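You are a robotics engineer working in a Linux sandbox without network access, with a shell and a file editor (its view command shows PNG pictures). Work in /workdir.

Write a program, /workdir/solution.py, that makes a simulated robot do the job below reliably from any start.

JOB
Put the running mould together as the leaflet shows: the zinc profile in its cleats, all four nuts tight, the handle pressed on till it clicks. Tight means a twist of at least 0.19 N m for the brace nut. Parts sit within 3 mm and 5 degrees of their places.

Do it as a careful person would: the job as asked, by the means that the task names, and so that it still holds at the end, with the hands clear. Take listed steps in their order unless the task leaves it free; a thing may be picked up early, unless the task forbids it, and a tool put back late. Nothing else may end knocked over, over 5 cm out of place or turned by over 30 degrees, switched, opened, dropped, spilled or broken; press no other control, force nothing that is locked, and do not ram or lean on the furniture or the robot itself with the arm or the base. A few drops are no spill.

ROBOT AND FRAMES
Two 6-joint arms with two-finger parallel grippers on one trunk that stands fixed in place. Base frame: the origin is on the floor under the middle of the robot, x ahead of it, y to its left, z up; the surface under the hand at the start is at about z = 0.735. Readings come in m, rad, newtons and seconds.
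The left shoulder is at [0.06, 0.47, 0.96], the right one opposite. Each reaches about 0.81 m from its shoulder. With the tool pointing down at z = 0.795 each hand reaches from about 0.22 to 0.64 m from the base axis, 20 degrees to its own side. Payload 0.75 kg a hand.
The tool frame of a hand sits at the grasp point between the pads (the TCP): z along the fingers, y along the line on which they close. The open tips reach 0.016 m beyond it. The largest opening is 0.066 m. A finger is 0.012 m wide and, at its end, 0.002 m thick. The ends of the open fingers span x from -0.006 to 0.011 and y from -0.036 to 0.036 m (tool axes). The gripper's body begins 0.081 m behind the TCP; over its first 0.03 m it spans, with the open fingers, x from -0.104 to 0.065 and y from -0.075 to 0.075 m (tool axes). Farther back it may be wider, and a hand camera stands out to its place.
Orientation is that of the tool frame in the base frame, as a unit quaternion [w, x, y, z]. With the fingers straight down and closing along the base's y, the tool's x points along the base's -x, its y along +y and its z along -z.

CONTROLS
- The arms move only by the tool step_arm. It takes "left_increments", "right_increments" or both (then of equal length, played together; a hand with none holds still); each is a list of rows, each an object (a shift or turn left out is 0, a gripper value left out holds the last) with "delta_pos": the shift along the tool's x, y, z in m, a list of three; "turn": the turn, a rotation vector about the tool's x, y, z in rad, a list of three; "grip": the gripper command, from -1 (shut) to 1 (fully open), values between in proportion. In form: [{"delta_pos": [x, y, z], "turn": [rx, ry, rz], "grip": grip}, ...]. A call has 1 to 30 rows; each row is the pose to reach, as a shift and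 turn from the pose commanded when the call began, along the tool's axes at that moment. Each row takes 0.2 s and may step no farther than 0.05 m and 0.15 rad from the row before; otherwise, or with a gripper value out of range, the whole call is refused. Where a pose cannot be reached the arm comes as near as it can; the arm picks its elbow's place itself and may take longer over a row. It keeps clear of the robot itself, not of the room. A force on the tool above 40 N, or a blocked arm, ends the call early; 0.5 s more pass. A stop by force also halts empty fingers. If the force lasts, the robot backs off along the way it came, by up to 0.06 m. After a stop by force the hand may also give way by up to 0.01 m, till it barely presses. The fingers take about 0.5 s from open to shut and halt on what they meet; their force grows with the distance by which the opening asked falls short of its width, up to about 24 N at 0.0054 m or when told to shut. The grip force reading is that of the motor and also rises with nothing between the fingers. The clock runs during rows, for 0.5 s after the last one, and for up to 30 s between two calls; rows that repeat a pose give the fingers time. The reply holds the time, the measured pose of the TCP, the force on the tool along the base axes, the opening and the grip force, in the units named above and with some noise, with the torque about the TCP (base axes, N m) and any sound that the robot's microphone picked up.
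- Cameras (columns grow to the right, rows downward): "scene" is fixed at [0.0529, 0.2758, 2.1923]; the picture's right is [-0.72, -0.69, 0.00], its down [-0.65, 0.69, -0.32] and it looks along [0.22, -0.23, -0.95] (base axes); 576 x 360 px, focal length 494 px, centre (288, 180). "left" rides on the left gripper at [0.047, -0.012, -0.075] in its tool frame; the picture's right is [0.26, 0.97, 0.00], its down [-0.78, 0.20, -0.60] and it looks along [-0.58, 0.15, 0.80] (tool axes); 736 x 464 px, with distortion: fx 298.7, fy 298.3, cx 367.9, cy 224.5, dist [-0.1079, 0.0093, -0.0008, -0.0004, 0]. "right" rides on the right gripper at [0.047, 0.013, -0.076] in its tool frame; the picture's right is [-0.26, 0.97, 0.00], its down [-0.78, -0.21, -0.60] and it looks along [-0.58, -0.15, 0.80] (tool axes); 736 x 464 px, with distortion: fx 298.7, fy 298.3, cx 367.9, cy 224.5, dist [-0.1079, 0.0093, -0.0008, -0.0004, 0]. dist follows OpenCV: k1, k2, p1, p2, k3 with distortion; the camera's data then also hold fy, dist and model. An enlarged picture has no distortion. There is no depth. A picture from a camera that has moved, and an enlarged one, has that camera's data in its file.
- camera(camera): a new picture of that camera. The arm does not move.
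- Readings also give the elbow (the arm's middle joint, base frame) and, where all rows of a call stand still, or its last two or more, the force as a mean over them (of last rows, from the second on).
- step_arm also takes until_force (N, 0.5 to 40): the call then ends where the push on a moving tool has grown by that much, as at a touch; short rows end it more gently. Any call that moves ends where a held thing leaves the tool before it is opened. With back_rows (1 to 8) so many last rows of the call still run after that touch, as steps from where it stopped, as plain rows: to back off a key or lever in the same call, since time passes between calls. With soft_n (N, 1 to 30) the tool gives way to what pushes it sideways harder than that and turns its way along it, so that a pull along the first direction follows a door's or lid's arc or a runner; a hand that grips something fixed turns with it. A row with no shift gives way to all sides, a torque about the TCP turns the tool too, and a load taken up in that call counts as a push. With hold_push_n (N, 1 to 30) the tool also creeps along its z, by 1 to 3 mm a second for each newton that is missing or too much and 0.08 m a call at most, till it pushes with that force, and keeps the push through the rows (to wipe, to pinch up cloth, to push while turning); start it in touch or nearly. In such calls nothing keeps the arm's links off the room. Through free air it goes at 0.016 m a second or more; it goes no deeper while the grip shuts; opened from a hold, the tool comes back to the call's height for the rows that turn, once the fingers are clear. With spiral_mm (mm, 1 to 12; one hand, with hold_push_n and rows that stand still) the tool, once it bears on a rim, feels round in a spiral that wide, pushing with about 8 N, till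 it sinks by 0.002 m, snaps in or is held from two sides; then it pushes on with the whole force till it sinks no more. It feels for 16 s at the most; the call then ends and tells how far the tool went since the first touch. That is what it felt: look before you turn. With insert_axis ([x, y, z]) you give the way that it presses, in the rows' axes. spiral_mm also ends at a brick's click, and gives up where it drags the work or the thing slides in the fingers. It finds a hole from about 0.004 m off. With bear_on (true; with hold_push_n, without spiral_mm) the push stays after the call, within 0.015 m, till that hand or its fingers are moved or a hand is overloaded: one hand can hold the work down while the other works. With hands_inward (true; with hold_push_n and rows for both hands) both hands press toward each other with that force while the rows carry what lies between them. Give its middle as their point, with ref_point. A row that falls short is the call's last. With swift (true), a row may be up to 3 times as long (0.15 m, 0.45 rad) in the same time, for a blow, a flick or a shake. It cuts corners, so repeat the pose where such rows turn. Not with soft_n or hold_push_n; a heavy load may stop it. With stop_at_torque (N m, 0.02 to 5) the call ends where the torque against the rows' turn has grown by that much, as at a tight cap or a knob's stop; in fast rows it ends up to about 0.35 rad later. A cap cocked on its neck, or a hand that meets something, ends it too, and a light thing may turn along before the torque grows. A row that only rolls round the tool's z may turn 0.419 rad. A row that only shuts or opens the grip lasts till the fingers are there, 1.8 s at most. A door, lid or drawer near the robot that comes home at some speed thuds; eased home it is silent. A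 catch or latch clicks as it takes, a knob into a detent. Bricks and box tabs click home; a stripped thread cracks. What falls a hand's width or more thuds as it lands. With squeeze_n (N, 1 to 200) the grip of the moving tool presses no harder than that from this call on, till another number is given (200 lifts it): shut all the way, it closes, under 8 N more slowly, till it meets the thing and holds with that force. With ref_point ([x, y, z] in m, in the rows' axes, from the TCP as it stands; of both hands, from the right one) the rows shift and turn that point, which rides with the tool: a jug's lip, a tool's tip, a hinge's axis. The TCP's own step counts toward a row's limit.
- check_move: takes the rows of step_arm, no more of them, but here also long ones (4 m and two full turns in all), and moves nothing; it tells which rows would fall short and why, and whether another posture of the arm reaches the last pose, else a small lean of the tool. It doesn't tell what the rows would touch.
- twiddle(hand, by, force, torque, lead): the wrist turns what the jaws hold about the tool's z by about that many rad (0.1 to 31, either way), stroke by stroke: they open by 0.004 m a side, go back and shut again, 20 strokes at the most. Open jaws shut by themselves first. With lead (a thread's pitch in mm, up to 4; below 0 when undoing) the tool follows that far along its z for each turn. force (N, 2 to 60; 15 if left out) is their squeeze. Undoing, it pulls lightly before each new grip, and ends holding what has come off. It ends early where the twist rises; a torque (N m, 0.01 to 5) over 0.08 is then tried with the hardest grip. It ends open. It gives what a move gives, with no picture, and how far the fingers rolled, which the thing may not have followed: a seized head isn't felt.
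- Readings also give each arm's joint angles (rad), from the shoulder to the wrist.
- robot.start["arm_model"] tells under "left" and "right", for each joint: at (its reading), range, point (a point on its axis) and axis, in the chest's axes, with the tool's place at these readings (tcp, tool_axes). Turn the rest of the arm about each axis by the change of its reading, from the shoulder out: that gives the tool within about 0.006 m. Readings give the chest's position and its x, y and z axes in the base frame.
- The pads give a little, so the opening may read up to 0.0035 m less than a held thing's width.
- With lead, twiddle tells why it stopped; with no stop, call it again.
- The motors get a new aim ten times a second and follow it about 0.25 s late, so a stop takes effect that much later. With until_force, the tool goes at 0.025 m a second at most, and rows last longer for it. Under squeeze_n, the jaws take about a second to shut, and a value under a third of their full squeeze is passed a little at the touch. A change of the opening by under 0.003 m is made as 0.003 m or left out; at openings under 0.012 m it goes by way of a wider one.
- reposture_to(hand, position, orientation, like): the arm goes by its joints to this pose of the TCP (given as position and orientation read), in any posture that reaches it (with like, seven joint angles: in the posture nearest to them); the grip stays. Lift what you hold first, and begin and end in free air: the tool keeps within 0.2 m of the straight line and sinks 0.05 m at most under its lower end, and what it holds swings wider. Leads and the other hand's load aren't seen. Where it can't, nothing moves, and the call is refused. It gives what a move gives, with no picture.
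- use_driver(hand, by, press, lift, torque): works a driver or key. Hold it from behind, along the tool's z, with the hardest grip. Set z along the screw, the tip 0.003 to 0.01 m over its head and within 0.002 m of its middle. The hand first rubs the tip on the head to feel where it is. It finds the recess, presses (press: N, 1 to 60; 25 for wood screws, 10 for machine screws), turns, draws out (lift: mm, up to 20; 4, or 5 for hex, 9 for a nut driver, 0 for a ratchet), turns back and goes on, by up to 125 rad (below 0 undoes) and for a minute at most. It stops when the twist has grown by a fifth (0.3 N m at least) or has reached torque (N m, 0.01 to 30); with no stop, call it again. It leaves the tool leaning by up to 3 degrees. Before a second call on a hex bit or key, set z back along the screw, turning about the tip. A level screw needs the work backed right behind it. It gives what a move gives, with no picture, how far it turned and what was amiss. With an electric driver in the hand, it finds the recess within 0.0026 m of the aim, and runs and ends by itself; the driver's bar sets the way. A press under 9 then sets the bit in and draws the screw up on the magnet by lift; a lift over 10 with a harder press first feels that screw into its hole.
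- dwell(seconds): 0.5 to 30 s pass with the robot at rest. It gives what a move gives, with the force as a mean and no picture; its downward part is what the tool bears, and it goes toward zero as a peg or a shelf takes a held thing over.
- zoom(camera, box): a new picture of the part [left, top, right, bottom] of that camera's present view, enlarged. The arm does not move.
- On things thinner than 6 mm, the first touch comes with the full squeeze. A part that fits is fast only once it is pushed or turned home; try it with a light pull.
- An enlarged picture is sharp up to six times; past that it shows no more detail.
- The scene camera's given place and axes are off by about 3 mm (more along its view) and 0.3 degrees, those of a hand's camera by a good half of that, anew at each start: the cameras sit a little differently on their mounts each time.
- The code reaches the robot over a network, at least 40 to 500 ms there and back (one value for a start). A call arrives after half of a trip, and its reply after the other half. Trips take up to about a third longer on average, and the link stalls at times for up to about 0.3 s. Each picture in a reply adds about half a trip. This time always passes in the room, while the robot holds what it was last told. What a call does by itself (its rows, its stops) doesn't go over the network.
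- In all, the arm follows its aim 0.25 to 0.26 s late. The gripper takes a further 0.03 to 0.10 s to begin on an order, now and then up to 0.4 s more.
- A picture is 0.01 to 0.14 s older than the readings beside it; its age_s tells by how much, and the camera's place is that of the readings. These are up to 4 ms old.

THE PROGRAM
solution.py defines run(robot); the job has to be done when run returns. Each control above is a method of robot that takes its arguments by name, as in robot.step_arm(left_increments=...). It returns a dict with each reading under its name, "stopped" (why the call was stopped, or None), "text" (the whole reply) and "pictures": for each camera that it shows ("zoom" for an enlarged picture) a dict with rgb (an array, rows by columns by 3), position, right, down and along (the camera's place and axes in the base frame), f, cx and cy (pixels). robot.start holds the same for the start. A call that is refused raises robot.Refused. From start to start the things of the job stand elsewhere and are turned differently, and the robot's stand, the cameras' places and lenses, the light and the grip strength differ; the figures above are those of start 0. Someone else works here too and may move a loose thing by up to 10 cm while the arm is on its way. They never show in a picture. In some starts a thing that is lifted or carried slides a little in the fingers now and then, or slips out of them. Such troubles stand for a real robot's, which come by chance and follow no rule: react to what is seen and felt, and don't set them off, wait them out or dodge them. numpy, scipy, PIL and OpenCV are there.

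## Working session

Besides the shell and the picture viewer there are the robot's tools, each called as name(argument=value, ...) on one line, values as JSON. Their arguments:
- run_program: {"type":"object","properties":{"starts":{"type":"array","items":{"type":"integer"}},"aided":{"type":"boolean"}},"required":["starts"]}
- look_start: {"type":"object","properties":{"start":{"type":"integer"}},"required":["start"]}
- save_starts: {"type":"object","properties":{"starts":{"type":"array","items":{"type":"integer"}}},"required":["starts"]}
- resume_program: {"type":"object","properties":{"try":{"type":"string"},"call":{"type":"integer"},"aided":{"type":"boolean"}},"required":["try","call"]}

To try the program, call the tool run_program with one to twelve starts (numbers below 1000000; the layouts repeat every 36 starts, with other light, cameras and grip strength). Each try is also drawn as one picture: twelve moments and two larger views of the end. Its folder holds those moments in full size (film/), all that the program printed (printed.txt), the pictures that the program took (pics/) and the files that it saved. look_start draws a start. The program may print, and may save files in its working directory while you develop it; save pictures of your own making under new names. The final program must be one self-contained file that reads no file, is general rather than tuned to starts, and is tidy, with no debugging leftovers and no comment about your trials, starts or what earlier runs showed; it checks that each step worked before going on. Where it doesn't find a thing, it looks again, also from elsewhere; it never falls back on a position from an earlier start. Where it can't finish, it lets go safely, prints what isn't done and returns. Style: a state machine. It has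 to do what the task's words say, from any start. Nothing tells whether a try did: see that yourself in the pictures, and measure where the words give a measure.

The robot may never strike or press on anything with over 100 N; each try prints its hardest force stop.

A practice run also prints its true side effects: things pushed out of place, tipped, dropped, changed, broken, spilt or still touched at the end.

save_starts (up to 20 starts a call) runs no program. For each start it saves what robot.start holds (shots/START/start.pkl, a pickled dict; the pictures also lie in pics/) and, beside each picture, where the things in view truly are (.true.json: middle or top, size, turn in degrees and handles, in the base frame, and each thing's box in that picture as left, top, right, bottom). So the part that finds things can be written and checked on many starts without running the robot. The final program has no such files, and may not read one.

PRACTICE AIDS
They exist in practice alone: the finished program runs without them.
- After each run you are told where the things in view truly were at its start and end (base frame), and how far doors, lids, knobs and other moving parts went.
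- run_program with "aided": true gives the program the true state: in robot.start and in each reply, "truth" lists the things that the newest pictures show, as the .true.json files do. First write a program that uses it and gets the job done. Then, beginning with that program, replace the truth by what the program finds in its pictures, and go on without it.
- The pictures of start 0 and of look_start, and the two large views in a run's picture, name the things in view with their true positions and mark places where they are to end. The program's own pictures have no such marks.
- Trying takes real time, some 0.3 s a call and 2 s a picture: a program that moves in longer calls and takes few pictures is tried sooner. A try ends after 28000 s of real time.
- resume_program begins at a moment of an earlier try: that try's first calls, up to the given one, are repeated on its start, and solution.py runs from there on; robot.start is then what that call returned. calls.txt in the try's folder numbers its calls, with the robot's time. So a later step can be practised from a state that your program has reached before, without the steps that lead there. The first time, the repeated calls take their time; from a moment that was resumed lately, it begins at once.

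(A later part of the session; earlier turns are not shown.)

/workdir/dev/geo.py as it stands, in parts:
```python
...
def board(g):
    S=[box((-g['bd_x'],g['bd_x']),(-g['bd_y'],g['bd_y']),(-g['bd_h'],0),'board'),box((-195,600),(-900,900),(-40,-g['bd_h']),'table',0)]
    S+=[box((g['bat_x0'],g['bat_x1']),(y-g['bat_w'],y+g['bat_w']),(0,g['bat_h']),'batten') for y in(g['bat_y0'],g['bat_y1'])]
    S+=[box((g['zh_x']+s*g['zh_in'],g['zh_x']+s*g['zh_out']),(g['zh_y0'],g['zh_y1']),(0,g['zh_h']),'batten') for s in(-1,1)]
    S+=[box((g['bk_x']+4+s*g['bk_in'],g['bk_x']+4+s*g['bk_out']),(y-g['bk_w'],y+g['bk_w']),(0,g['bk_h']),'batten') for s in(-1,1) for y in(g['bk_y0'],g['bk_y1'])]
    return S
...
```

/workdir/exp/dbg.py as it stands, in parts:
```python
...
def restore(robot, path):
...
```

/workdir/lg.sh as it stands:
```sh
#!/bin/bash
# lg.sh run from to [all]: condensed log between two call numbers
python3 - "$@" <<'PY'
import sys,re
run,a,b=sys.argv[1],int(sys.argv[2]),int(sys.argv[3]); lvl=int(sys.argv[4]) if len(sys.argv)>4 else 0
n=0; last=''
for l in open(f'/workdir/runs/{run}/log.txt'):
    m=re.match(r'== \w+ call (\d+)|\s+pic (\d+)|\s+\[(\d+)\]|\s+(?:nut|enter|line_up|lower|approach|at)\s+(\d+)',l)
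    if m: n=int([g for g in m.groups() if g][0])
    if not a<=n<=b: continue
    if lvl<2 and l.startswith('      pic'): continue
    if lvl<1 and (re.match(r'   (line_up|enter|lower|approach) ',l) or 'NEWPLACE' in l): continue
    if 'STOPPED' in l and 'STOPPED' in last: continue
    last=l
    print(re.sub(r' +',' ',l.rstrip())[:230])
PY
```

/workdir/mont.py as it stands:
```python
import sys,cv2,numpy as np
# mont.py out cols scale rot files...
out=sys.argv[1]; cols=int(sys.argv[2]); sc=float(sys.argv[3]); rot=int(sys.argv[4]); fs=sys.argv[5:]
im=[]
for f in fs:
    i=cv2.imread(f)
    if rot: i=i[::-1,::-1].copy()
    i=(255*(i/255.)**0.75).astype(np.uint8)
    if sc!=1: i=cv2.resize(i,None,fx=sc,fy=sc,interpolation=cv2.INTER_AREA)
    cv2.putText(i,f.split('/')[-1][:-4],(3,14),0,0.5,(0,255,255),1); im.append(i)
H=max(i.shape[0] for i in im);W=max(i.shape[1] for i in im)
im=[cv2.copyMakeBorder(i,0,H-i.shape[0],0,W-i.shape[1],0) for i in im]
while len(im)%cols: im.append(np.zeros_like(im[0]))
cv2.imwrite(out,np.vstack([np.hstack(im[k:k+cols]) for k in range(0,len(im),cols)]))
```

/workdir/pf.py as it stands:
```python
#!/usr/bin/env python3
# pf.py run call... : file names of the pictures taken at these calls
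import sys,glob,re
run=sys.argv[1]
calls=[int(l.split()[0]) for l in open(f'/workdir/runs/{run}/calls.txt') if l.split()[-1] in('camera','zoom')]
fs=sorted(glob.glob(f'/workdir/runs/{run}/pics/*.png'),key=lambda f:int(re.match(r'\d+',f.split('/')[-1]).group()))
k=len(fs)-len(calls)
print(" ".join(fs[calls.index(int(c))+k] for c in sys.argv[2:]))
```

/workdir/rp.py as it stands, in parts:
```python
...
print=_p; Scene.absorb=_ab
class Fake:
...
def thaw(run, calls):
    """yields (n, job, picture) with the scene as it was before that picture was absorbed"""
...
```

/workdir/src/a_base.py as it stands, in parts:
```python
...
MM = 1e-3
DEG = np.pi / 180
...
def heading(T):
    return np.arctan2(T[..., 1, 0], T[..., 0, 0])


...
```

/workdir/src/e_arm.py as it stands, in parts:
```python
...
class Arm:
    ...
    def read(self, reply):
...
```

```bash
cd /workdir; cat d1.txt | cut -c1-330 | head -40; for s in 3 12 18 27 5 24 33 32; do tail -1 runs/028_start$s/log.txt; done; for s in 3 12 27 24 32; do echo "--- $s"; grep -E 'snug True|upright|Setback|YAWOFF|UNSETTLED|NOCOL|STOPPED|SOUND' runs/028_start$s/log.txt | sed -E 's/(firm [0-9.]+ w [0-9.]+).*(( -?[0-9]+){12})$/\1 ..\2/; s/ +/ /g' | cut -c1-130 | head -40; done
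```

```text
8 150s calls 383 [sli:l>330,90] sto:r zin:r pil:l [SLIDE>330,120] [SLIDE>330,60] [SLIDE>330,120] [SLIDE>330,60] [SLIDE>330,120] [SLIDE>330,60] [SLIDE>330,120] [SLIDE>330,60] [SLIDE>330,120] [SLIDE>330,60] [SLIDE>330,120] [SLIDE>330,60] [SLIDE>330,120] [SLIDE>330,60] [SLIDE>330,120] CRASH Exception('TIMEOUT')_al:6 < beyond:27 < g
28 150s calls 232 [nut:r>400,-300] [sli:l>330,120] sto:r zin:r pil:l [han:r>521,-263] [SLIDE>330,75] CRASH Exception('TIMEOUT')_al:6 < _amax:43 < gaps:39 < hand_room:47 < room:66 < squeeze:147 < landing:176 < carriage:189 < fitting:195 < <genexpr>:432 < cheapest:109 < advance:432 < next_move:374 < choose:96 < run:39
17 90s calls 687 [sli:l>330,80] sto:r zin:r pil:l pil:l lon:l sho:l nut:l /lH26 nut:l /lH26 nut:r /rH18 nut:r /rH18 [SLIDE>330,110] [SLIDE>330,50] [SLIDE>330,155] han:l /l OK
35 79s calls 687 [pil:l>340,370] [nut:r>400,-450] [nut:r>340,-150] [sli:l>430,0] sto:r zin:r [SLIDE>430,150] pil:l pil:l lon:l sho:l nut:l /lH26 [SLIDE>430,45] nut:r /lH26 nut:r /rH18 [SLIDE>430,90] [SLIDE>430,-75] [SLIDE>430,-120] [SLIDE>430,-45] 
   !There is no way to get on with a tight nut on the end stud 
  
30 55s calls 662 [pil:l>560,390] [sli:l>330,90] sto:r zin:r pil:l pil:l lon:l sho:l nut:l /lH26 nut:l /lH26 nut:r /rH18 nut:r /rH18 han:r /l OK
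31 112s calls 819 [pil:l>340,400] [pil:l>480,440] [nut:l>657,399] [nut:l>380,360] [nut:r>340,-140] [han:l>338,297] [sli:l>430,20] sto:r zin:r [SLIDE>430,200] pil:l pil:l lon:l sho:l nut:l /lH26 [SLIDE>430,50] nut:r /lH26 nut:r /rH18 nut:l /rH18 han:l /l OK
16 67s calls 687 [nut:l>560,340] [nut:l>560,280] [sli:l>330,85] sto:r zin:r pil:l pil:l lon:l sho:l nut:l /lH26 nut:l /lH26 nut:r /rH18 nut:r /rH18 han:r /l OK
34 106s calls 719 sto:r zin:r pil:l pil:l lon:l sho:l nut:l /lH26 nut:r /lH26 nut:r /rH18 nut:r /rH18 [SLIDE>344,110] [SLIDE>344,50] [SLIDE>345,155] [SLIDE>344,50] [SLIDE>344,185] [SLIDE>344,50] [SLIDE>344,185] [SLIDE>345,50] [SLIDE>345,35] 
   !There is no way to get on with the handle pressed on its peg 
  
32 44s calls 666 [pil:l>430,370] [sli:l>380,90] sto:r zin:r pil:l pil:l lon:l sho:l nut:l /lH26 nut:l /lH26 nut:r /rH18 nut:r /rH18 han:r /l OK
18 57s calls 703 [pil:l>310,300] [nut:l>510,340] [sli:r>380,10] sto:r zin:r [SLIDE>380,100] pil:l pil:r lon:l sho:l nut:l /lH26 nut:r /lH26 nut:l /rH18 nut:r /rH18 han:r /l OK
9 43s calls 643 [sli:l>380,90] sto:r zin:r pil:l pil:l lon:l sho:l nut:l /lH26 nut:l /lH26 nut:r /rH18 nut:r /rH18 han:r /l OK
13 48s calls 730 [nut:l>440,470] [han:r>658,-373] [sli:l>430,25] sto:r zin:r [SLIDE>430,235] pil:l pil:l lon:l sho:l nut:l /lH26 [SLIDE>430,55] nut:l /lH26 nut:r /rH18 nut:r /rH18 han:r /l OK
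15 29s calls 668 [han:l>291,303] [sli:l>380,105] sto:r zin:r pil:l pil:l lon:l sho:l nut:l /lH26 nut:l /lH26 nut:r /rH18 nut:r /rH18 han:l /l OK
19 33s calls 666 [han:r>558,-423] [sli:l>330,80] sto:r zin:r pil:l pil:r lon:l sho:l nut:l /lH26 nut:l /lH26 nut:r /rH18 nut:r /rH18 han:r /l OK
20 52s calls 665 [nut:l>560,440] [sli:l>330,135] sto:r zin:r pil:l pil:l lon:l sho:l nut:l /lH26 nut:l /lH26 nut:l /rH18 nut:r /rH18 han:r /l OK
25 44s calls 704 [pil:r>340,-150] [sli:l>430,0] sto:r zin:r [SLIDE>430,150] pil:l pil:l lon:l sho:l nut:l /lH26 [SLIDE>430,45] nut:r /lH26 nut:r /rH18 nut:l /rH18 han:r /l OK
26 42s calls 680 [nut:l>510,340] [sli:r>380,10] sto:r zin:r [SLIDE>380,100] pil:l pil:l lon:l sho:l nut:l /lH26 nut:l /lH26 nut:r /rH18 nut:r /rH18 han:r /l OK
29 51s calls 748 [pil:l>340,420] [nut:r>340,-140] [nut:r>500,-400] [sli:l>430,20] sto:r zin:r [SLIDE>430,170] pil:l pil:l lon:l sho:l nut:l /lH26 [SLIDE>430,50] nut:l /lH26 nut:r /rH18 nut:r /rH18 han:r /l OK
END call 1481 t 1889 cpu 207 mem 265
END call 1515 t 2228 cpu 238 mem 270
END call 1302 t 1794 cpu 217 mem 266
END call 1511 t 2005 cpu 228 mem 246
END call 1085 t 2416 cpu 861 mem 331
END call 2129 t 3024 cpu 218 mem 259
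END call 131 t 273 cpu 64 mem 262
END call 1502 t 2190 cpu 230 mem 260
--- 3
 upright left hold w26 slant 15 cost 5.3
 [619] UNSETTLED stroke left 1.6 f [-5.5 4.1 0.4] lag [ 3.2 -17. 10.2 1. -12. 3.1]
 [684] STOPPED step_arm: stopped in row 7 (left hand): the torque grew by the amount asked; the commanded pose is now the measured
 snug True firm 0.16 w 24.4 4 26 34 41
Setback in tighten: the nut is stuck above the brace
 upright left hold w26 slant 15 cost 5.3
 [735] STOPPED step_arm: stopped in row 3 (left hand): the torque grew by the amount asked; the commanded pose is now the measured
 snug True firm 0.24 w 24.5 4 22 27 41 33
 upright left hold w26 slant 22 cost 5.5
 [906] STOPPED step_arm: stopped in row 7 (left hand): the torque grew by the amount asked; the commanded pose is now the measured
 snug True firm 0.16 w 24.4 4 -1 12 28 36 33
 upright right hold w18 slant 53 cost 2.1
 [1039] UNSETTLED stroke right 2.9 f [10.2 16.6 -0.8] lag [-2.1 25.5 -9. 1.9 3.7 2.2]
 [1137] UNSETTLED stroke right 3.6 f [ -8.5 -14.3 -0.9] lag [ -5.8 -26.3 24.9 5.2 -11.6 -5.3]
 snug True firm 0.16 w 25.9 .. 6 6 6 6 5 6 8 8 15 31 34 34
 upright right hold w18 slant 15 cost 0.3
 [1275] UNSETTLED close_on left 1.6 f [-6.6 4.4 0.7] lag [ 1.6 -21.6 15.3 2.7 -12.7 1.8]
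 [1314] UNSETTLED stroke right 2.7 f [ 8.1 10.9 -0.1] lag [-2.1 17.4 -1.2 -1.4 -3.9 -3.2]
 [1375] UNSETTLED stroke right 2.2 f [ 7.4 10.2 -0.1] lag [ -1.8 21.2 -16.1 -3.1 12.6 3.2]
 snug True firm 0.40 w 24.4 .. 5 7 11 8 12 26 16 18 -2 27 32 40
 upright left None
 [1467] SOUND ['heard: snap']
--- 12
 [152] UNSETTLED set_down left 2.1 f [-6.8 -2.1 1.6] lag [ 1.4 -26.3 12.3 -0.8 -9.8 6. ]
 [378] UNSETTLED close_on left 1.6 f [-8.6 11.3 -0.7] lag [ -2.7 -19.8 15.6 0.7 -8.4 4.9]
 [650] UNSETTLED line_up left 3.0 f [13.3 -7. -1.2] lag [-2.6 24.8 -8.6 -1.3 5.5 -5.1]
 upright left hold w26 slant 37 cost 6.3
 snug True firm 0.32 w 24.2 .. 3 4 3 5 6 6 10 16 24 27 35 38
 upright left hold w26 slant 22 cost 5.5
 [1035] STOPPED step_arm: stopped in row 8 (left hand): the torque grew by the amount asked; the commanded pose is now the measure
 snug True firm 0.08 w 25.1 4 42 42
Setback in pick: the nut is not where it was
 upright right hold w18 slant 45 cost 1.7
 snug True firm 0.32 w 26.0 .. 7 5 3 6 4 6 9 16 18 30 36 36
 upright right hold w18 slant 15 cost 0.3
 [1358] UNSETTLED stroke right 1.6 f [-9.6 -9.5 -1.2] lag [ 2.3 -21.1 13.4 3.1 -6.4 5.5]
 snug True firm 0.24 w 26.0 .. 3 1 4 6 4 0 5 8 28 31 37 33
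 upright left None
 [1501] SOUND ['heard: snap']
--- 27
 [564] UNSETTLED line_up left 1.7 f [-6.6 10.5 -0.7] lag [ 2. -16. 0.1 -0.4 0.5 5.4]
 upright left hold w26 slant 15 cost 5.3
 snug True firm 0.24 w 26.0 -1 8 9 6 4 6 11 19 24 32 32
 [793] UNSETTLED close_on right 1.6 f [-2.2 -2.1 2.1] lag [ -7.1 -23.5 -1.9 11. -3.2 -15.2]
 upright left hold w26 slant 22 cost 5.6
 snug True firm 0.08 w 25.8 5 2 2 2 2 2 11 10 33 32
 [1002] UNSETTLED line_up right 1.9 f [ -6.1 -10.8 -2.3] lag [ 2.6 -16.9 12.3 0.1 -8.9 -0. ]
 upright right hold w18 slant 53 cost 2.0
 snug True firm 0.64 w 24.1 .. 4 9 15 17 24 29 24 24 15 2 34 43
 upright right hold w18 slant 22 cost 0.5
 snug True firm 0.64 w 24.1 .. 2 9 15 23 21 28 26 18 16 -2 38 43
 upright left None
 [1497] SOUND ['heard: snap']
--- 24
 [6] YAWOFF 5.6
 upright left hold w26 slant 15 cost 5.3
 [617] STOPPED step_arm: stopped in row 8 (left hand): the torque grew by the amount asked; the commanded pose is now the measured
 [637] STOPPED step_arm: stopped in row 3 (left hand): the held thing left the tool; the commanded pose is now the measured one
 [682] STOPPED step_arm: stopped in row 3 (left hand): the held thing left the tool; the commanded pose is now the measured one
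 snug True firm 0.88 w 24.3 .. 4 4 1 8 3 2 0 4 12 8 29 36
Setback in tighten: the nut is stuck above the brace
 upright left hold w26 slant 22 cost 5.5
 [764] STOPPED step_arm: stopped in row 3 (left hand): the held thing left the tool; the commanded pose is now the measured one
 [806] STOPPED step_arm: stopped in row 3 (left hand): the held thing left the tool; the commanded pose is now the measured one
 [836] YAWOFF -4.2
 [837] YAWOFF -4.2
 [854] STOPPED step_arm: stopped in row 3 (left hand): the held thing left the tool; the commanded pose is now the measured one
 [898] STOPPED step_arm: stopped in row 2 (left hand): the held thing left the tool; the commanded pose is now the measured one
 [937] STOPPED step_arm: stopped in row 3 (left hand): the held thing left the tool; the commanded pose is now the measured one
 [974] STOPPED step_arm: stopped in row 3 (left hand): the held thing left the tool; the commanded pose is now the measured one
 [1005] YAWOFF -4.5
 [1016] STOPPED step_arm: stopped in row 3 (left hand): the held thing left the tool; the commanded pose is now the measured one
 [1047] YAWOFF -4.5
 [1054] STOPPED step_arm: stopped in row 3 (left hand): the held thing left the tool; the commanded pose is now the measured one
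 [1085] YAWOFF -3.9
 [1096] STOPPED step_arm: stopped in row 3 (left hand): the held thing left the tool; the commanded pose is now the measured one
 [1127] YAWOFF -3.7
 [1136] UNSETTLED stroke left 1.9 f [-10.3 10.8 -0.5] lag [ -1.3 -15.7 3.3 -0.9 0.2 2.8]
Setback in tighten: the fingers did not get hold of the nut
 upright left hold w26 slant 15 cost 5.3
 [1166] STOPPED step_arm: stopped in row 3 (left hand): the torque grew by the amount asked; the commanded pose is now the measure
 snug True firm 0.32 w 23.2 4 -1 22 20 19 47 51
Setback in tighten: the nut is stuck above the brace
 upright left hold w26 slant 15 cost 5.3
 [1220] STOPPED step_arm: stopped in row 2 (left hand): the torque grew by the amount asked; the commanded pose is now the measure
 [1240] STOPPED step_arm: stopped in row 3 (left hand): the held thing left the tool; the commanded pose is now the measured one
 [1280] STOPPED step_arm: stopped in row 3 (left hand): the held thing left the tool; the commanded pose is now the measured one
 [1322] STOPPED step_arm: stopped in row 3 (left hand): the held thing left the tool; the commanded pose is now the measured one
 snug True firm 0.72 w 25.3 .. 6 12 10 2 8 7 6 3 9 4 36 33
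 upright left hold w26 slant 22 cost 5.6
 [1524] STOPPED step_arm: stopped in row 8 (left hand): the torque grew by the amount asked; the commanded pose is now the measure
 snug True firm 0.16 w 25.1 4 30 32 34
 upright right hold w18 slant 52 cost 2.3
 [1742] STOPPED step_arm: stopped in row 3 (right hand): the held thing left the tool; the commanded pose is now the measured one
--- 32
 [101] UNSETTLED close_on left 1.6 f [-7.6 12.5 1.2] lag [ -2.1 -23.3 10. -3.4 -1.6 -2.7]
 upright left hold w26 slant 15 cost 5.4
 snug True firm 0.32 w 24.2 .. 6 6 3 3 4 4 10 15 21 24 35 39
 upright left hold w26 slant 22 cost 5.5
 snug True firm 0.40 w 24.4 .. 8 6 10 4 10 7 16 25 30 30 46 50
 upright right hold w18 slant 53 cost 2.0
 [1065] UNSETTLED stroke right 2.4 f [-6.1 -9.5 -0.3] lag [ -1.6 -24.9 22.8 1.4 -16.3 -2.8]
 [1171] UNSETTLED stroke right 1.6 f [ -7.2 -11.3 -1.5] lag [ -2.7 -12.2 11.3 1. -5.3 0.3]
 snug True firm 0.64 w 24.2 .. 5 9 19 26 28 22 16 4 20 27 34 41
Setback in pick: the nut is not where it was
Setback in pick: the nut is not where it was
 upright right hold w18 slant 22 cost 0.6
 snug True firm 0.56 w 24.2 .. 9 7 11 24 30 19 18 16 5 28 37 44
 upright left None
 [1488] SOUND ['heard: snap']
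```

```bash
cd /workdir && ./lg.sh 028_start3 575 760 | cut -c1-190; echo; ./lg.sh 028_start24 500 1370 | cut -c1-200 | grep -v YAWOFF | sed 's/STOPPED step_arm: stopped in//; s/; the commanded.*//'
```

```text
 closed start 585 38.6 25.6
 nut 587 [-0. -0.1 6.7] slipper [376.7 97.9 744.3] 1.4
 nut 601 [-0. -0.1 6.6] slipper [376.4 97. 744.3] 1.2
 nut 613 [-0. -0.1 5.8] slipper [376.1 97. 744.3] 1.1
 [619] UNSETTLED stroke left 1.6 f [-5.5 4.1 0.4] lag [ 3.2 -17. 10.2 1. -12. 3.1]
 nut 627 [ 0. -0.1 5.1] slipper [377.3 97.5 744.3] 1.0
 nut 641 [ 0. -0.1 4.6] slipper [377.3 97.9 744.4] 1.0
 nut 655 [ 0. -0.1 3.7] slipper [377.8 98.2 744.4] 1.3
 nut 670 [ 0. -0.1 3. ] slipper [377.4 97.8 744.4] 1.1
 nut 678 [ 0.1 -0.2 2.3] slipper [376.8 97.7 744.4] 1.4
 [684] STOPPED step_arm: stopped in row 7 (left hand): the torque grew by the amount asked; the commanded pose is now the measured one
 nut 690 [ 0.1 -0.2 2.6] slipper [376.3 96.9 744.4] 2.3
 snug True firm 0.16 w 24.4 4 26 34 41
 nut 705 [ 0. -0.2 2.5] slipper [377.3 98.6 744.5] 1.5
 at 707 tighten:2298
Setback in tighten: the nut is stuck above the brace
== recover call 707 t 862 cpu 130
== check call 711 t 870 cpu 130
 rest True [-0. -0. 5.5] turn [0. 0. 0.]
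== tighten call 714 t 870 cpu 131
 upright left hold w26 slant 15 cost 5.3
 closed start 725 40.5 25.6
 nut 727 [-0. -0.1 2.5] slipper [377.1 98.6 744.5] 1.5
 [735] STOPPED step_arm: stopped in row 3 (left hand): the torque grew by the amount asked; the commanded pose is now the measured one
 nut 741 [-0. -0.1 1.8] slipper [375.6 98.7 744.6] 3.3
 snug True firm 0.24 w 24.5 4 22 27 41 33
 nut 758 [-0.1 -0.2 2. ] slipper [375.3 100.2 744.6] 2.6
== tick call 760 t 927 cpu 134
Done: a tight nut on the far stud
== choose call 760 t 927 cpu 134
 PLAN fit nut by left cost 0.2 from [580.8 529. 742.8] tilt 0 to [275.3 95.9 845.1] slants 0 0 w 37.5
== pick call 760 t 927 cpu 135

== check call 503 t 718 cpu 118
 rest True [-0. -0. 6.] turn [-0. -0. -0.]
== tighten call 506 t 718 cpu 118
 upright left hold w26 slant 15 cost 5.3
 closed start 520 40.3 25.6
 nut 522 [-0. -0.1 6.2] slipper [347.4 76.3 744.6] -0.5
 nut 534 [-0. -0.1 6.1] slipper [347.2 76.3 744.6] -1.0
 nut 543 [-0. -0.1 5.7] slipper [348. 76.5 744.7] -1.2
 nut 555 [-0. -0.1 5.3] slipper [347.8 77. 744.7] -1.2
 nut 569 [-0. -0.2 4.7] slipper [347. 77.2 744.7] -1.2
 nut 583 [ 0. -0.2 3.8] slipper [347.4 77.1 744.7] -1.4
 nut 597 [ 0. -0.2 2.9] slipper [348. 76.9 744.7] -1.7
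 nut 611 [ 0. -0.2 2. ] slipper [347.3 77. 744.8] -1.4
 [617]  row 8 (left hand): the torque grew by the amount asked
 nut 623 [-0. -0.2 2. ] slipper [356.4 75.1 744.8] -4.1
 [637]  row 3 (left hand): the held thing left the tool
 snug False firm 0.56 w 0.0 4 6 17 26 27 30 28 15 23 1 0 1 3 2 4 5 2 0 1 5 -1 4 5 5 11 10 11 2 1 4 10 7
 nut 666 [-0. -0.1 2. ] slipper [372.2 72.9 744.9] -7.6
 [682]  row 3 (left hand): the held thing left the tool
 snug False firm 0.80 w 0.0 4 10 7 4 0 16 25 22 11 -7 -3 1 4 5 3 -1 -2 4 3 3 4 8 6 12 6 4 4 1 8 3 2 0
 nut 710 [-0. -0.1 1.1] slipper [375.1 75.3 745. ] -6.4
 snug True firm 0.88 w 24.3 16 25 22 11 -7 -3 1 4 5 3 -1 -2 4 3 3 4 8 6 12 6 4 4 1 8 3 2 0 4 12 8 29 36
 nut 727 [-0.1 -0.2 2.1] slipper [374.3 75.7 745. ] -6.6
 at 729 tighten:2298
Setback in tighten: the nut is stuck above the brace
== recover call 729 t 1043 cpu 126
== check call 733 t 1049 cpu 126
 rest True [-0. -0. 4.2] turn [ 0. -0. -0.]
== tighten call 736 t 1049 cpu 127
 upright left hold w26 slant 22 cost 5.5
 closed start 750 40.5 25.6
 nut 752 [-0.1 -0.1 1.4] slipper [374.6 74.7 745. ] -6.7
 [764]  row 3 (left hand): the held thing left the tool
 snug False firm 0.00 w 0.0 6 0 -1 -3 1 3 4 -1 2 0 8 3 6 7 6 7 0 0 3 4 3 2 -1 5 2 5 3
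 nut 795 [-0. -0. 1.5] slipper [369.8 77.6 745.1] -6.2
 [806]  row 3 (left hand): the held thing left the tool
 snug False firm 0.00 w 0.0 -1 5 2 5 3 4 -1 1 4 4 2 2 1 0 2 1 1 5 6 6 5 7 3 3 5 11 6 3 2 -1 2 4
 nut 837 [-0. -0. 1.5] slipper [360.4 83.7 745.2] -3.1
 [854]  row 3 (left hand): the held thing left the tool
 snug False firm 0.32 w 0.0 2 4 4 1 18 20 21 19 -12 3 1 -4 -1 3 3 3 -2 2 1 1 1 7 4 2 4 4 -3 0 2 3 10 6
 nut 882 [-0. -0. 1.5] slipper [370.5 83.5 745.3] -5.8
 [898]  row 2 (left hand): the held thing left the tool
 snug False firm 0.64 w 0.0 10 6 4 5 13 21 24 21 -16 -1 4 0 3 2 4 3 3 2 4 3 6 7 5 3 6 7 1 6 1 0 1 2
 nut 927 [-0. -0. 1.3] slipper [376.9 85.2 745.5] -6.8
 [937]  row 3 (left hand): the held thing left the tool
 snug False firm 0.64 w 0.0 6 1 0 1 2 4 0 -2 11 1 3 2 4 5 2 3 -1 5 3 3 1 4 5 5 5 3 3 6 6 7 3 1
 nut 966 [-0. -0. 1.3] slipper [384.7 83.4 745.6] -8.5
 [974]  row 3 (left hand): the held thing left the tool
 snug False firm 0.72 w 0.0 6 7 3 1 4 24 2 0 3 2 4 0 3 2 1 4 2 0 2 3 4 6 0 -2 3 5 3 2 2 2 2 4
 nut 1006 [-0.1 -0. 7.5] slipper [377.5 87.3 745.6] -7.5
 [1016]  row 3 (left hand): the held thing left the tool
 snug False firm 0.72 w 0.0 2 2 2 2 4 4 0 2 0 0 0 1 5 1 2 2 1 3 2 3 1 0 7 3 3 5 3 0 3 6 2 0
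 nut 1048 [-0.1 0. 6.2] slipper [371.9 90.6 745.6] -5.9
 [1054]  row 3 (left hand): the held thing left the tool
 snug False firm 0.72 w 0.0 0 3 6 2 0 4 0 5 4 2 5 3 5 -1 0 3 1 6 6 4 4 8 8 9 0 5 4 -1 3 2 0 -1
 nut 1086 [-0.2 0. 6.9] slipper [366.4 93.8 745.6] -4.7
 [1096]  row 3 (left hand): the held thing left the tool
 snug False firm 0.72 w 0.0 -1 3 2 0 -1 4 0 0 0 2 3 2 -2 2 1 4 3 3 6 2 3 6 3 5 1 6 4 3 3 1 4 0
 nut 1128 [-0.2 0. 5.4] slipper [359.7 97.6 745.7] -3.2
 [1136] UNSETTLED stroke left 1.9 f [-10.3 10.8 -0.5] lag [ -1.3 -15.7 3.3 -0.9 0.2 2.8]
 at 1137 stroke:2099 < <genexpr>:2291 < tighten:2291
Setback in tighten: the fingers did not get hold of the nut
== recover call 1137 t 1608 cpu 136
== check call 1141 t 1616 cpu 136
 rest True [-0. -0. 4.] turn [ 0. 0. -0.]
== tighten call 1144 t 1616 cpu 137
 upright left hold w26 slant 15 cost 5.3
 closed start 1159 40.1 25.6
 nut 1161 [0.1 0.1 4.9] slipper [354.9 99.6 745.6] -1.5
 [1166]  row 3 (left hand): the torque grew by the amount asked
 nut 1172 [0.1 0.2 3.7] slipper [351.1 101.2 745.6] -0.4
 snug True firm 0.32 w 23.2 4 -1 22 20 19 47 51
 nut 1189 [0. 0.2 3.9] slipper [351.6 102.4 745.7] -0.8
 at 1191 tighten:2298
Setback in tighten: the nut is stuck above the brace
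== recover call 1191 t 1682 cpu 140
== check call 1195 t 1690 cpu 140
 rest True [ 0. -0. 6.3] turn [-0. -0. 0.]
== tighten call 1198 t 1690 cpu 141
 upright left hold w26 slant 15 cost 5.3
 closed start 1213 40.1 25.6
 nut 1215 [0.1 0. 2.7] slipper [351.7 101.8 745.6] -0.7
 [1220]  row 2 (left hand): the torque grew by the amount asked
 nut 1226 [0. 0. 1.9] slipper [349.7 102.7 745.6] -0.3
 [1240]  row 3 (left hand): the held thing left the tool
 snug False firm 0.32 w 0.0 4 35 18 2 23 22 13 -13 -4 4 3 4 7 2 2 0 3 -2 4 4 6 8 7 7 4 0 1 5 3 1
 nut 1268 [ 0. -0. 1.9] slipper [361.4 102.2 745.6] -3.1
 [1280]  row 3 (left hand): the held thing left the tool
 snug False firm 0.40 w 0.0 1 5 3 1 4 27 -2 -6 8 -4 4 0 4 5 1 7 1 3 -2 3 -1 4 3 4 7 8 5 1 7 4 11 2
 nut 1309 [ 0. -0. 1.9] slipper [372.7 100.3 745.6] -5.6
 [1322]  row 3 (left hand): the held thing left the tool
 snug False firm 0.64 w 0.0 4 11 2 4 37 28 0 9 14 -3 2 4 7 3 1 6 2 4 4 1 3 6 1 6 12 10 2 8 7 6 3 9
 nut 1351 [ 0. -0. 1.9] slipper [383.2 98.2 745.6] -8.0
 snug True firm 0.72 w 25.3 4 37 28 0 9 14 -3 2 4 7 3 1 6 2 4 4 1 3 6 1 6 12 10 2 8 7 6 3 9 4 36 33
 nut 1362 [-0. -0. 1.7] slipper [381.9 98.4 745.7] -7.9
== tick call 1364 t 1922 cpu 146
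Done: a tight nut on the far stud
== choose call 1364 t 1922 cpu 146
 PLAN fit nut by left cost 0.4 from [325.9 174.1 744.3] tilt 0 to [282.4 112.3 845.9] slants 0 0 w 38.2
== pick call 1364 t 1922 cpu 148
```

```bash
cd /workdir && ./lg.sh 028_start18 0 1150 | grep -E 'PLAN.*(slipper|slide)|upright|Setback|snug|STOPPED| nut [0-9]|UNSETT| at ' | cut -c1-170 | sed 's/STOPPED step_arm: stopped in//; s/; the commanded.*//' | head -70; echo; ./lg.sh 028_start33 0 200 | cut -c1-170 | tail -32
```

```text
 PLAN ferry slipper by right cost 1.4 from [445.3 -29.1 744.3] tilt 0 to [380.2 1.4 744.2] slants 8 8 w 66.0
 PLAN ferry slipper by right cost 0.3 from [444.6 -30.3 781.4] tilt 1 to [380.2 1.4 744.2] slants 8 7 w 49.8
 [236] UNSETTLED line_up right 1.5 f [ 7.7 9.4 -2. ] lag [-5.6 20. -5. 2.9 1.7 -4.2]
 [297] UNSETTLED line_up right 1.9 f [-5.5 -5.8 -2.4] lag [ -3.7 -14.2 6.5 4.4 -1.2 -1.1]
 PLAN slide stock by left cost 0.1 from [381.1 5.3 745.9] tilt 0 to [382.1 92.9 745.1] slants 0 0 w 37.1
 [508] UNSETTLED line_up right 1.7 f [-1.3 -5.8 0.3] lag [ -4.6 -17.7 6.1 4.3 1. -2.3]
 upright left hold w26 slant 15 cost 5.3
 nut 712 [ 0.1 -0. 6.2] slipper [383.2 95.1 745. ] -1.0
 nut 728 [ 0.1 -0. 5.6] slipper [383.7 94.6 745. ] -1.2
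 nut 738 [0.2 0. 5.3] slipper [383.2 94.7 745. ] -1.5
 nut 752 [0.2 0. 4.5] slipper [381.9 95.2 745. ] -1.2
 nut 765 [0.3 0. 4. ] slipper [381.5 95.8 745. ] -0.8
 nut 778 [0.3 0. 3.3] slipper [381.3 95.8 745. ] -0.9
 nut 788 [0.3 0. 2.4] slipper [381.6 95.7 745. ] -0.8
 nut 797 [0.3 0. 1.6] slipper [381.1 95.8 745. ] -0.8
 snug True firm 0.56 w 24.7 2 9 2 12 7 14 17 15 -4 13 23 26 26 36 39
 nut 821 [0.3 0.1 1. ] slipper [383.6 94.4 745. ] -0.6
 upright left hold w26 slant 22 cost 5.6
 nut 879 [ 0.1 -0. 7. ] slipper [384.3 96.9 745. ] -1.4
 nut 890 [ 0.1 -0. 6.4] slipper [384.5 96.9 745. ] -1.3
 nut 899 [ 0.1 -0.1 5.4] slipper [385. 96.3 745. ] -1.2
 nut 909 [ 0.1 -0.1 4.6] slipper [384.4 96.3 745.1] -0.8
 nut 917 [ 0.1 -0.1 4. ] slipper [384.4 96.8 745.1] -0.9
 nut 930 [ 0.1 -0.1 3.6] slipper [384.6 96.9 745.1] -1.0
 nut 942 [ 0.1 -0.1 3. ] slipper [385.4 97. 745. ] -1.3
 nut 956 [ 0.1 -0.2 2.1] slipper [385.7 97. 745. ] -1.4
 [964]  row 7 (left hand): the torque grew by the amount asked
 nut 970 [ 0.2 -0.2 1.1] slipper [386.5 96.4 745. ] -1.1
 [987]  row 3 (left hand): the held thing left the tool
 snug False firm 0.56 w 0.0 4 29 5 15 18 24 16 19 4 1 2 2 5 2 4 4 5 4 5 7 7 6 15 10 10 9 7 7 9 10 9 4
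 nut 1017 [ 0.1 -0.2 1.1] slipper [412.9 94.6 744.9] -8.5
 snug True firm 0.64 w 25.0 15 18 24 16 19 4 1 2 2 5 2 4 4 5 4 5 7 7 6 15 10 10 9 7 7 9 10 9 4 4 37 33
 nut 1029 [ 0.1 -0.3 1.5] slipper [412.3 94.7 745. ] -8.9
 upright right hold w18 slant 52 cost 2.3
 nut 1108 [0. 0.1 5.4] slipper [412.4 94.1 744.9] -8.4
 [1116] UNSETTLED stroke right 1.9 f [-12.3 -14.6 -0.7] lag [ -2.5 -20.6 13.4 1. -9. -2.6]
 nut 1124 [0.1 0.1 5.5] slipper [412.7 93.9 744.9] -8.4
 nut 1138 [0.1 0.1 5.1] slipper [413. 93.9 745. ] -8.3

 nut [ 458. -153.8 751.7] tilt 0
 nut [ 542.6 -406.3 752. ] tilt 0
 nut [689.8 190.5 746.7] tilt 47
 nut [340.3 187.1 752. ] tilt 0
 handle [ 487.8 -255.6 757.5] tilt 82
== choose call 85 t 166 cpu 33
 PLAN ferry nut by right cost 0.2 from [ 458. -153.8 743.7] tilt 0 to [ 343.2 -519.5 744. ] slants 0 0 w 66.1
== pick call 85 t 166 cpu 40
 closed pick 93 66.1 25.2
 PLAN ferry nut by right cost 0.0 from [ 458. -156.4 787.7] tilt 3 to [ 343.2 -519.5 744. ] slants 0 2 w 24.1
== set_down call 95 t 193 cpu 41
== choose call 106 t 212 cpu 42
 PLAN ferry handle by right cost 3.2 from [ 507.8 -252.9 754.4] tilt 81 to [ 502.5 -522.2 745.8] slants 21 51 w 37.1
== pick call 106 t 212 cpu 47
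 closed pick 115 66.1 29.6
 PLAN ferry handle by right cost 1.7 from [ 506.9 -253.2 803.1] tilt 82 to [ 502.5 -522.2 745.8] slants 22 51 w 29.6
== set_down call 117 t 232 cpu 48
== choose call 128 t 250 cpu 49
There is no way to get on with the stock in the slipper's groove
== give_up call 128 t 250 cpu 63
Not done: the stock in the slipper's groove
Not done: the zinc profile in its cleats
Not done: a pillar on the far stud
Not done: a pillar on the near stud
Not done: the long brace on its studs
Not done: the short brace on its studs
Not done: a tight nut on the far stud
Not done: a tight nut on the near stud
Not done: a tight nut on the middle stud
Not done: a tight nut on the end stud
Not done: the handle pressed on its peg
END call 131 t 273 cpu 64 mem 262
```

```bash
cd /workdir && ./lg.sh 028_start5 0 420 1 | cut -c1-170 | sed 's/STOPPED step_arm: stopped in//; s/; the commanded.*//' | grep -v -E '^ (leaflet|stock|zinc|long|short|slipper) ' | head -90
```

```text
== survey call 0 t 0 cpu 1
 [9] NEWPLACE brace nut [ 675. -151. 752.] 92.0 0
 [9] YAWOFF -7.6
 [11] YAWOFF -7.4
 [13] NEWPLACE leaflet [871. 187. 868.] -85.0 0
 [13] YAWOFF -7.4
 [15] YAWOFF -7.1
 [17] YAWOFF -6.9
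 [19] YAWOFF -6.6
 [21] YAWOFF -6.8
 [23] YAWOFF -6.8
 [28] YAWOFF -5.1
 [38] YAWOFF -4.9
 [40] YAWOFF -4.9
 [43] YAWOFF -5.1
 [46] YAWOFF -5.1
 [49] YAWOFF -5.1
 [52] YAWOFF -5.0
 [55] YAWOFF -5.0
 [58] YAWOFF -5.0
 [61] YAWOFF -5.1
 [64] YAWOFF -5.1
 [67] YAWOFF -5.1
 [70] YAWOFF -5.1
 [73] YAWOFF -5.1
 [76] YAWOFF -5.1
 [80] YAWOFF -5.1
 [83] YAWOFF -5.2
 NOCOLOUR 90
 [93] YAWOFF -5.1
 [96] YAWOFF -5.1
 [107] YAWOFF -5.1
 [110] YAWOFF -5.1
 [113] NEWPLACE slipper [547. 169. 797.] -94.0 0
 [123] NEWPLACE zinc profile [ 548. -137. 795.] -90.0 1
 [123] NEWPLACE pillar [421. 333. 774.] 123.0 0
 [123] NEWPLACE long brace [636. 459. 757.] -89.0 0
 [123] NEWPLACE pillar [523. 324. 774.] -35.0 0
 [123] NEWPLACE short brace [576. 458. 757.] -92.0 0
 [123] NEWPLACE brace nut [294. 245. 545.] -132.0 67
 [123] NEWPLACE brace nut [468. 550. 752.] 40.0 0
 [123] NEWPLACE brace nut [510. -57. 752.] 58.0 0
 [123] NEWPLACE red handle [ 449. -124. 758.] 125.0 78
 [123] NEWPLACE running mould work board [543. 159. 749.] -90.0 0
 [123] NEWPLACE slipper [539. 216. 797.] -94.0 0
 [124] NEWPLACE brace nut [257. 253. 126.] 113.0 105
 [125] SOUND ['heard: thud']
 [127] NEWPLACE brace nut [ 223. -179. 8.] -130.0 180
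 NOCOLOUR 162
 NOCOLOUR 168
 NOCOLOUR 258
```

```bash
cd /workdir && ./lg.sh 028_start5 0 130 2 | grep -v -E 'YAWOFF|NEWPLACE' | cut -c1-150 | awk 'NR<9 || NR>26' | head -60;  R=runs/028_start5; ls $R | grep -E 'o00[0-2]' | tr '\n' ' ';  python mont.py m.png 3 0.7 0 $R/o0009.jpg $R/o0011.jpg $R/o0013.jpg $R/o0028.jpg $R/o0038.jpg $R/o0052.jpg; ls $R/pics | sort -n | head -12 | tr '\n' ' '
```

```text
== survey call 0 t 0 cpu 1
 pic 6 l f298 boar:0.91 slip:0.48 long:0.99 shor:0.98
 pic 9 l f298 boar:0.52 slip:0.23 long:0.86 shor:0.54
 pic 11 l f298 boar:0.23 slip:0.14 stoc:0.21 long:0.53 shor:0.23
 pic 13 l f298 boar:0.22 slip:0.23 long:0.23 shor:0.23
 pic 15 l f298 boar:0.23 long:0.79 shor:0.06
 pic 17 l f298 boar:0.23 long:0.23 shor:0.78
 pic 19 l f298 boar:0.23 long:0.94 shor:0.12
 pic 67 l f298 boar:0.09 slip:0.11 long:0.23
 pic 70 l f298 boar:0.11 slip:0.02
 pic 73 l f298 boar:0.14 long:0.23 shor:0.81
 pic 76 l f298 boar:0.00 slip:0.00
 pic 80 r f298 boar:0.23 slip:0.19 long:0.49 shor:0.23 pill:0.18 nut:0.23
 pic 83 r f298 boar:0.23 slip:0.23 pill:0.70
 pic 86 r f298 boar:0.13 slip:0.22 long:0.61 shor:0.03 pill:0.23
 pic 89 r f298 boar:0.23
 NOCOLOUR 90
 pic 93 l f298 boar:0.23 long:0.22 shor:0.23 pill:0.09 nut:0.23
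 pic 96 l f298 boar:0.23 slip:0.23 long:0.23 shor:0.47 pill:0.20 nut:0.15
 pic 100 r f298 boar:0.04
 pic 103 r f298 boar:0.17
 pic 107 l f298 boar:0.01 long:0.06 shor:0.06
 pic 110 l f298 boar:0.01
 pic 113 l f298 boar:0.12 long:0.12 shor:0.23
 pic 116 l f298 boar:0.00
 pic 120 r f298 boar:0.15 slip:0.15 long:0.23 shor:0.23 pill:0.23 nut:0.23
 pic 123 r f298 boar:0.13
 [125] SOUND ['heard: thud']
 pic 127 l f298 boar:0.16 long:0.23 shor:0.17
 pic 130 l f298 boar:0.00 slip:0.23
o0006.jpg o0009.jpg o0011.jpg o0013.jpg o0015.jpg o0017.jpg o0019.jpg o0021.jpg o0023.jpg o0026.jpg o0028.jpg 000_left.json 000_left.png 000_right.json 000_right.png 000_scene.json 000_scene.png 007_left.json 007_left.png 011_left.json 011_left.png 014_left.json 014_left.png 
```

View /workdir/m.png

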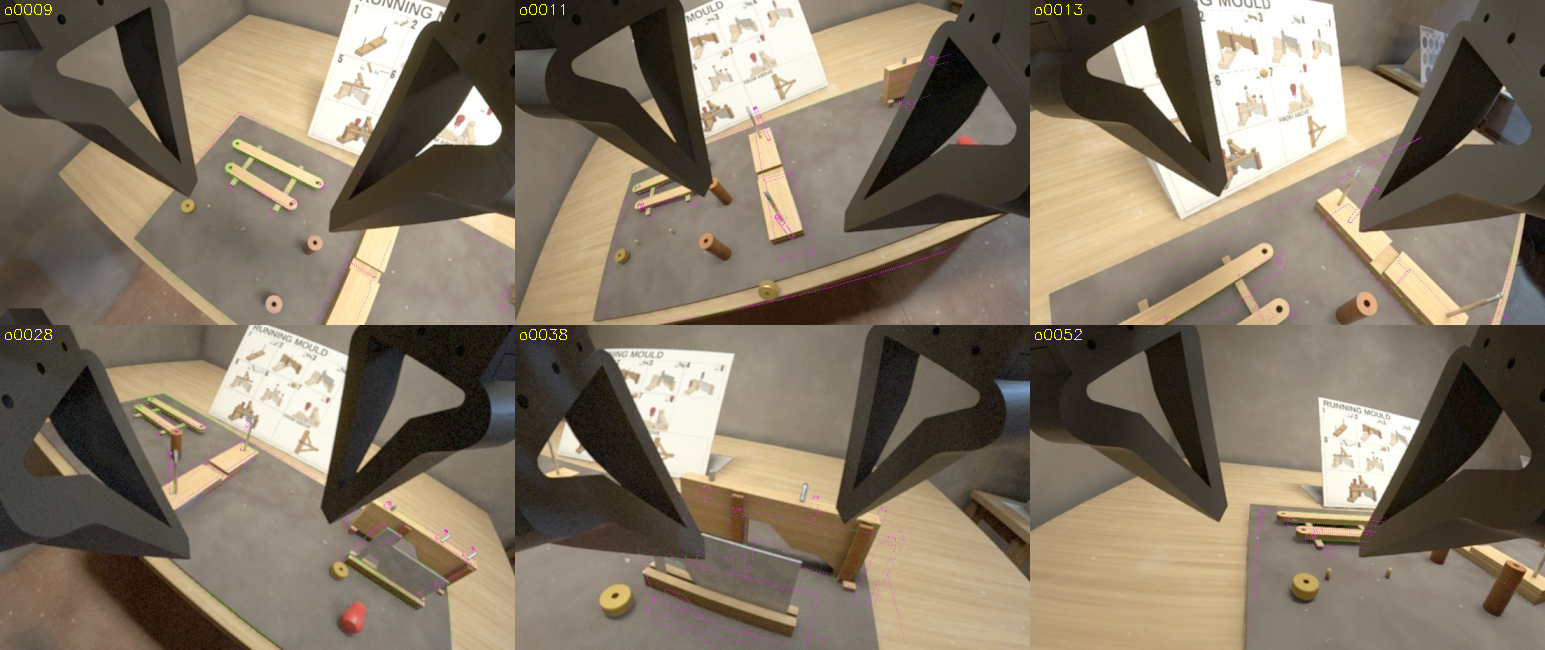

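```bash
cd /workdir && R=runs/028_start5; python mont.py m.png 2 1 0 $R/o0006.jpg runs/028_start24/o0006.jpg; for s in 3 12 18 27 24 33 32; do grep -m4 '  pic' runs/028_start$s/log.txt | sed 's/ *pic//' | tr '\n' '|' | cut -c1-250; echo; done;  python - <<'E'
exec(open('/workdir/rp.py').read())
for n,job,p in thaw('028_start5',[6,9,11]):
    b=job.eyes.board; print(n,b.place/MM,heading(b.world)/DEG,job.rig.left.errors[:6]/DEG,job.rig.left.errors[6:]/MM, np.sqrt(np.diag(job.scene.covariance))[b.span]*1000, job.rig.left.q*100)
import glob
for s in (3,12,18,27,24,33,32):
    f=sorted(glob.glob(f'runs/028_start{s}/cp*'),key=lambda f:int(f.split('cp')[1].split('_')[0]))[0]; j=restore(Fake(None),f)
    print(s,j.eyes.board.place/MM,'%.1f'%(heading(j.eyes.board.world)/DEG),*[(a.errors/np.r_[[DEG]*6,[MM]*3]) for a in j.rig.arms])
E
```

```text
 6 l f298 boar:0.94 slip:0.91 long:0.99 zinc:0.69 shor:0.99| 9 l f298 boar:0.95 slip:0.85 long:1.00 shor:0.99 stoc:0.85| 11 l f298 boar:0.95 slip:0.90 stoc:0.85 long:0.78 shor:0.85| 13 l f298 boar:0.99 slip:0.84 long:0.97|

 6 l f298 boar:0.99 slip:0.89 long:1.00 shor:0.99| 9 l f298 boar:0.97 slip:0.94 long:1.00 shor:0.99| 11 l f298 boar:0.96 slip:0.93 stoc:0.88 long:0.80 shor:0.82| 13 l f298 boar:1.00 slip:0.88 long:1.00|

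 6 l f298 boar:0.97 slip:0.92 long:0.99 shor:1.00| 9 l f298 boar:0.97 slip:0.93 long:1.00 shor:1.00 zinc:0.65| 11 l f298 boar:0.95 slip:0.88 long:0.85 stoc:0.84 shor:0.94 zinc:0.78| 13 l f298 boar:0.96 long:1.00 slip:0.84 shor:1.00 stoc:0.85|

 6 l f298 boar:0.96 slip:0.90 long:0.99 stoc:0.80 shor:0.99 zinc:0.58| 9 l f298 boar:0.94 slip:0.94 long:0.99 shor:0.98| 11 l f298 boar:0.94 slip:0.90 long:0.92 stoc:0.84 shor:0.86 zinc:0.66| 13 l f298 boar:0.98 long:1.00 slip:0.84 shor:1.00 stoc:0.8

 6 l f298 boar:0.97 slip:0.94 long:0.99 shor:0.99 zinc:0.80| 9 l f298 boar:0.88 slip:0.93 long:0.99 shor:0.98 zinc:0.62| 11 l f298 boar:0.93 slip:0.94 long:0.81 stoc:0.85 shor:0.82 zinc:0.83| 13 l f298 boar:0.93 long:1.00 slip:0.86 stoc:0.89|

 6 l f298 boar:0.98 slip:0.89 long:0.99 shor:0.99| 9 l f298 boar:0.98 slip:0.89 long:1.00 shor:0.99| 11 l f298 boar:0.97 slip:0.88 long:0.79 stoc:0.86 shor:0.87 zinc:0.58| 13 l f298 boar:0.99 long:1.00 shor:0.99 slip:0.75 stoc:0.87|

 6 l f298 boar:0.98 slip:0.94 long:0.98 shor:1.00 zinc:0.83| 9 l f298 boar:0.97 slip:0.94 long:0.97 shor:0.98 stoc:0.94| 11 l f298 boar:0.92 slip:0.93 stoc:0.77 long:0.78 shor:0.82 zinc:0.46| 13 l f298 boar:0.94 long:1.00 slip:0.84 stoc:0.88|

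6 [490.8 107.6 743.9] -0.33472751759844827 [-0.3 -0.  -0.1  4.6  1.5  1.5] [1.4 0.2 1.3] [ 5.8 10.4  1.   0.3  0.3 34.9] [ 90.2  20.7 105.7   2.5 190.2  76.4]
9 [488.6  98.1 743.9] -1.7106889265898177 [-0.1 -0.1 -0.1  4.7  1.5  0.3] [1.4 0.4 0.8] [ 5.1  6.9  1.   0.3  0.3 23.8] [ 30.3  41.  103.8   3.9 183.5  61. ]
11 [482.8  87.5 743.9] -7.064013445250407 [ 0.  -1.   0.7  4.8  2.  -4.9] [1.6 0.6 1.4] [4.6 4.8 1.  0.3 0.3 7.8] [ 95.2  36.8 134.  -26.7 160.5  47.7]
3 [446.7 116.4 744.1] 0.7 [ 0.4  0.3 -0.3 -3.8  0.3 -0.1 -7.1 -1.2 -1. ] [-0.4 -0.   0.1  3.2  0.9 -0.8  6.5  0.5  0.3]
12 [498.5  61.8 744.1] 0.1 [-0.8  0.   0.   2.   0.6  0.8  0.3  2.4 -1. ] [-1.  -0.2  0.2  3.4 -0.1 -2.5  0.  -2.4 -0.3]
18 [449.1 -99.5 744. ] -0.7 [-0.6 -0.1  0.3  4.2 -0.2 -0.9  7.3 -1.1  1.2] [ 0.8  0.1  0.3 -6.2 -0.8  1.5 -6.7  1.6 -1.5]
27 [399.4 -91.2 744.2] -0.2 [ 0.4  0.4 -0.6 -0.8  0.8  3.   1.3 -0.7 -1.6] [-0.6 -0.2  0.3  0.9 -0.2  2.3 -1.4  0.3 -0.9]
24 [350.7   6.5 744.2] -0.5 [-0.5 -0.4  0.1  3.7 -0.6 -4.3  2.3  2.5 -1.5] [-0.5  0.1 -0.2  0.   0.9 -0.3 -1.7 -2.  -1. ]
33 [501.7 -89.  744. ] 0.2 [-0.2  0.2 -0.1  0.1 -0.2  1.7 -0.5 -0.3  0.8] [-0.3 -0.2  0.3  1.  -1.2 -1.3  0.5  0.1 -1.1]
32 [447.  -33.3 744.2] 0.6 [ 0.5  0.2 -0.2 -4.3  0.4  1.9 -8.2 -1.4 -1.4] [-0.5 -0.3  0.3  3.   1.4 -1.6  7.6  0.7 -1.1]
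```

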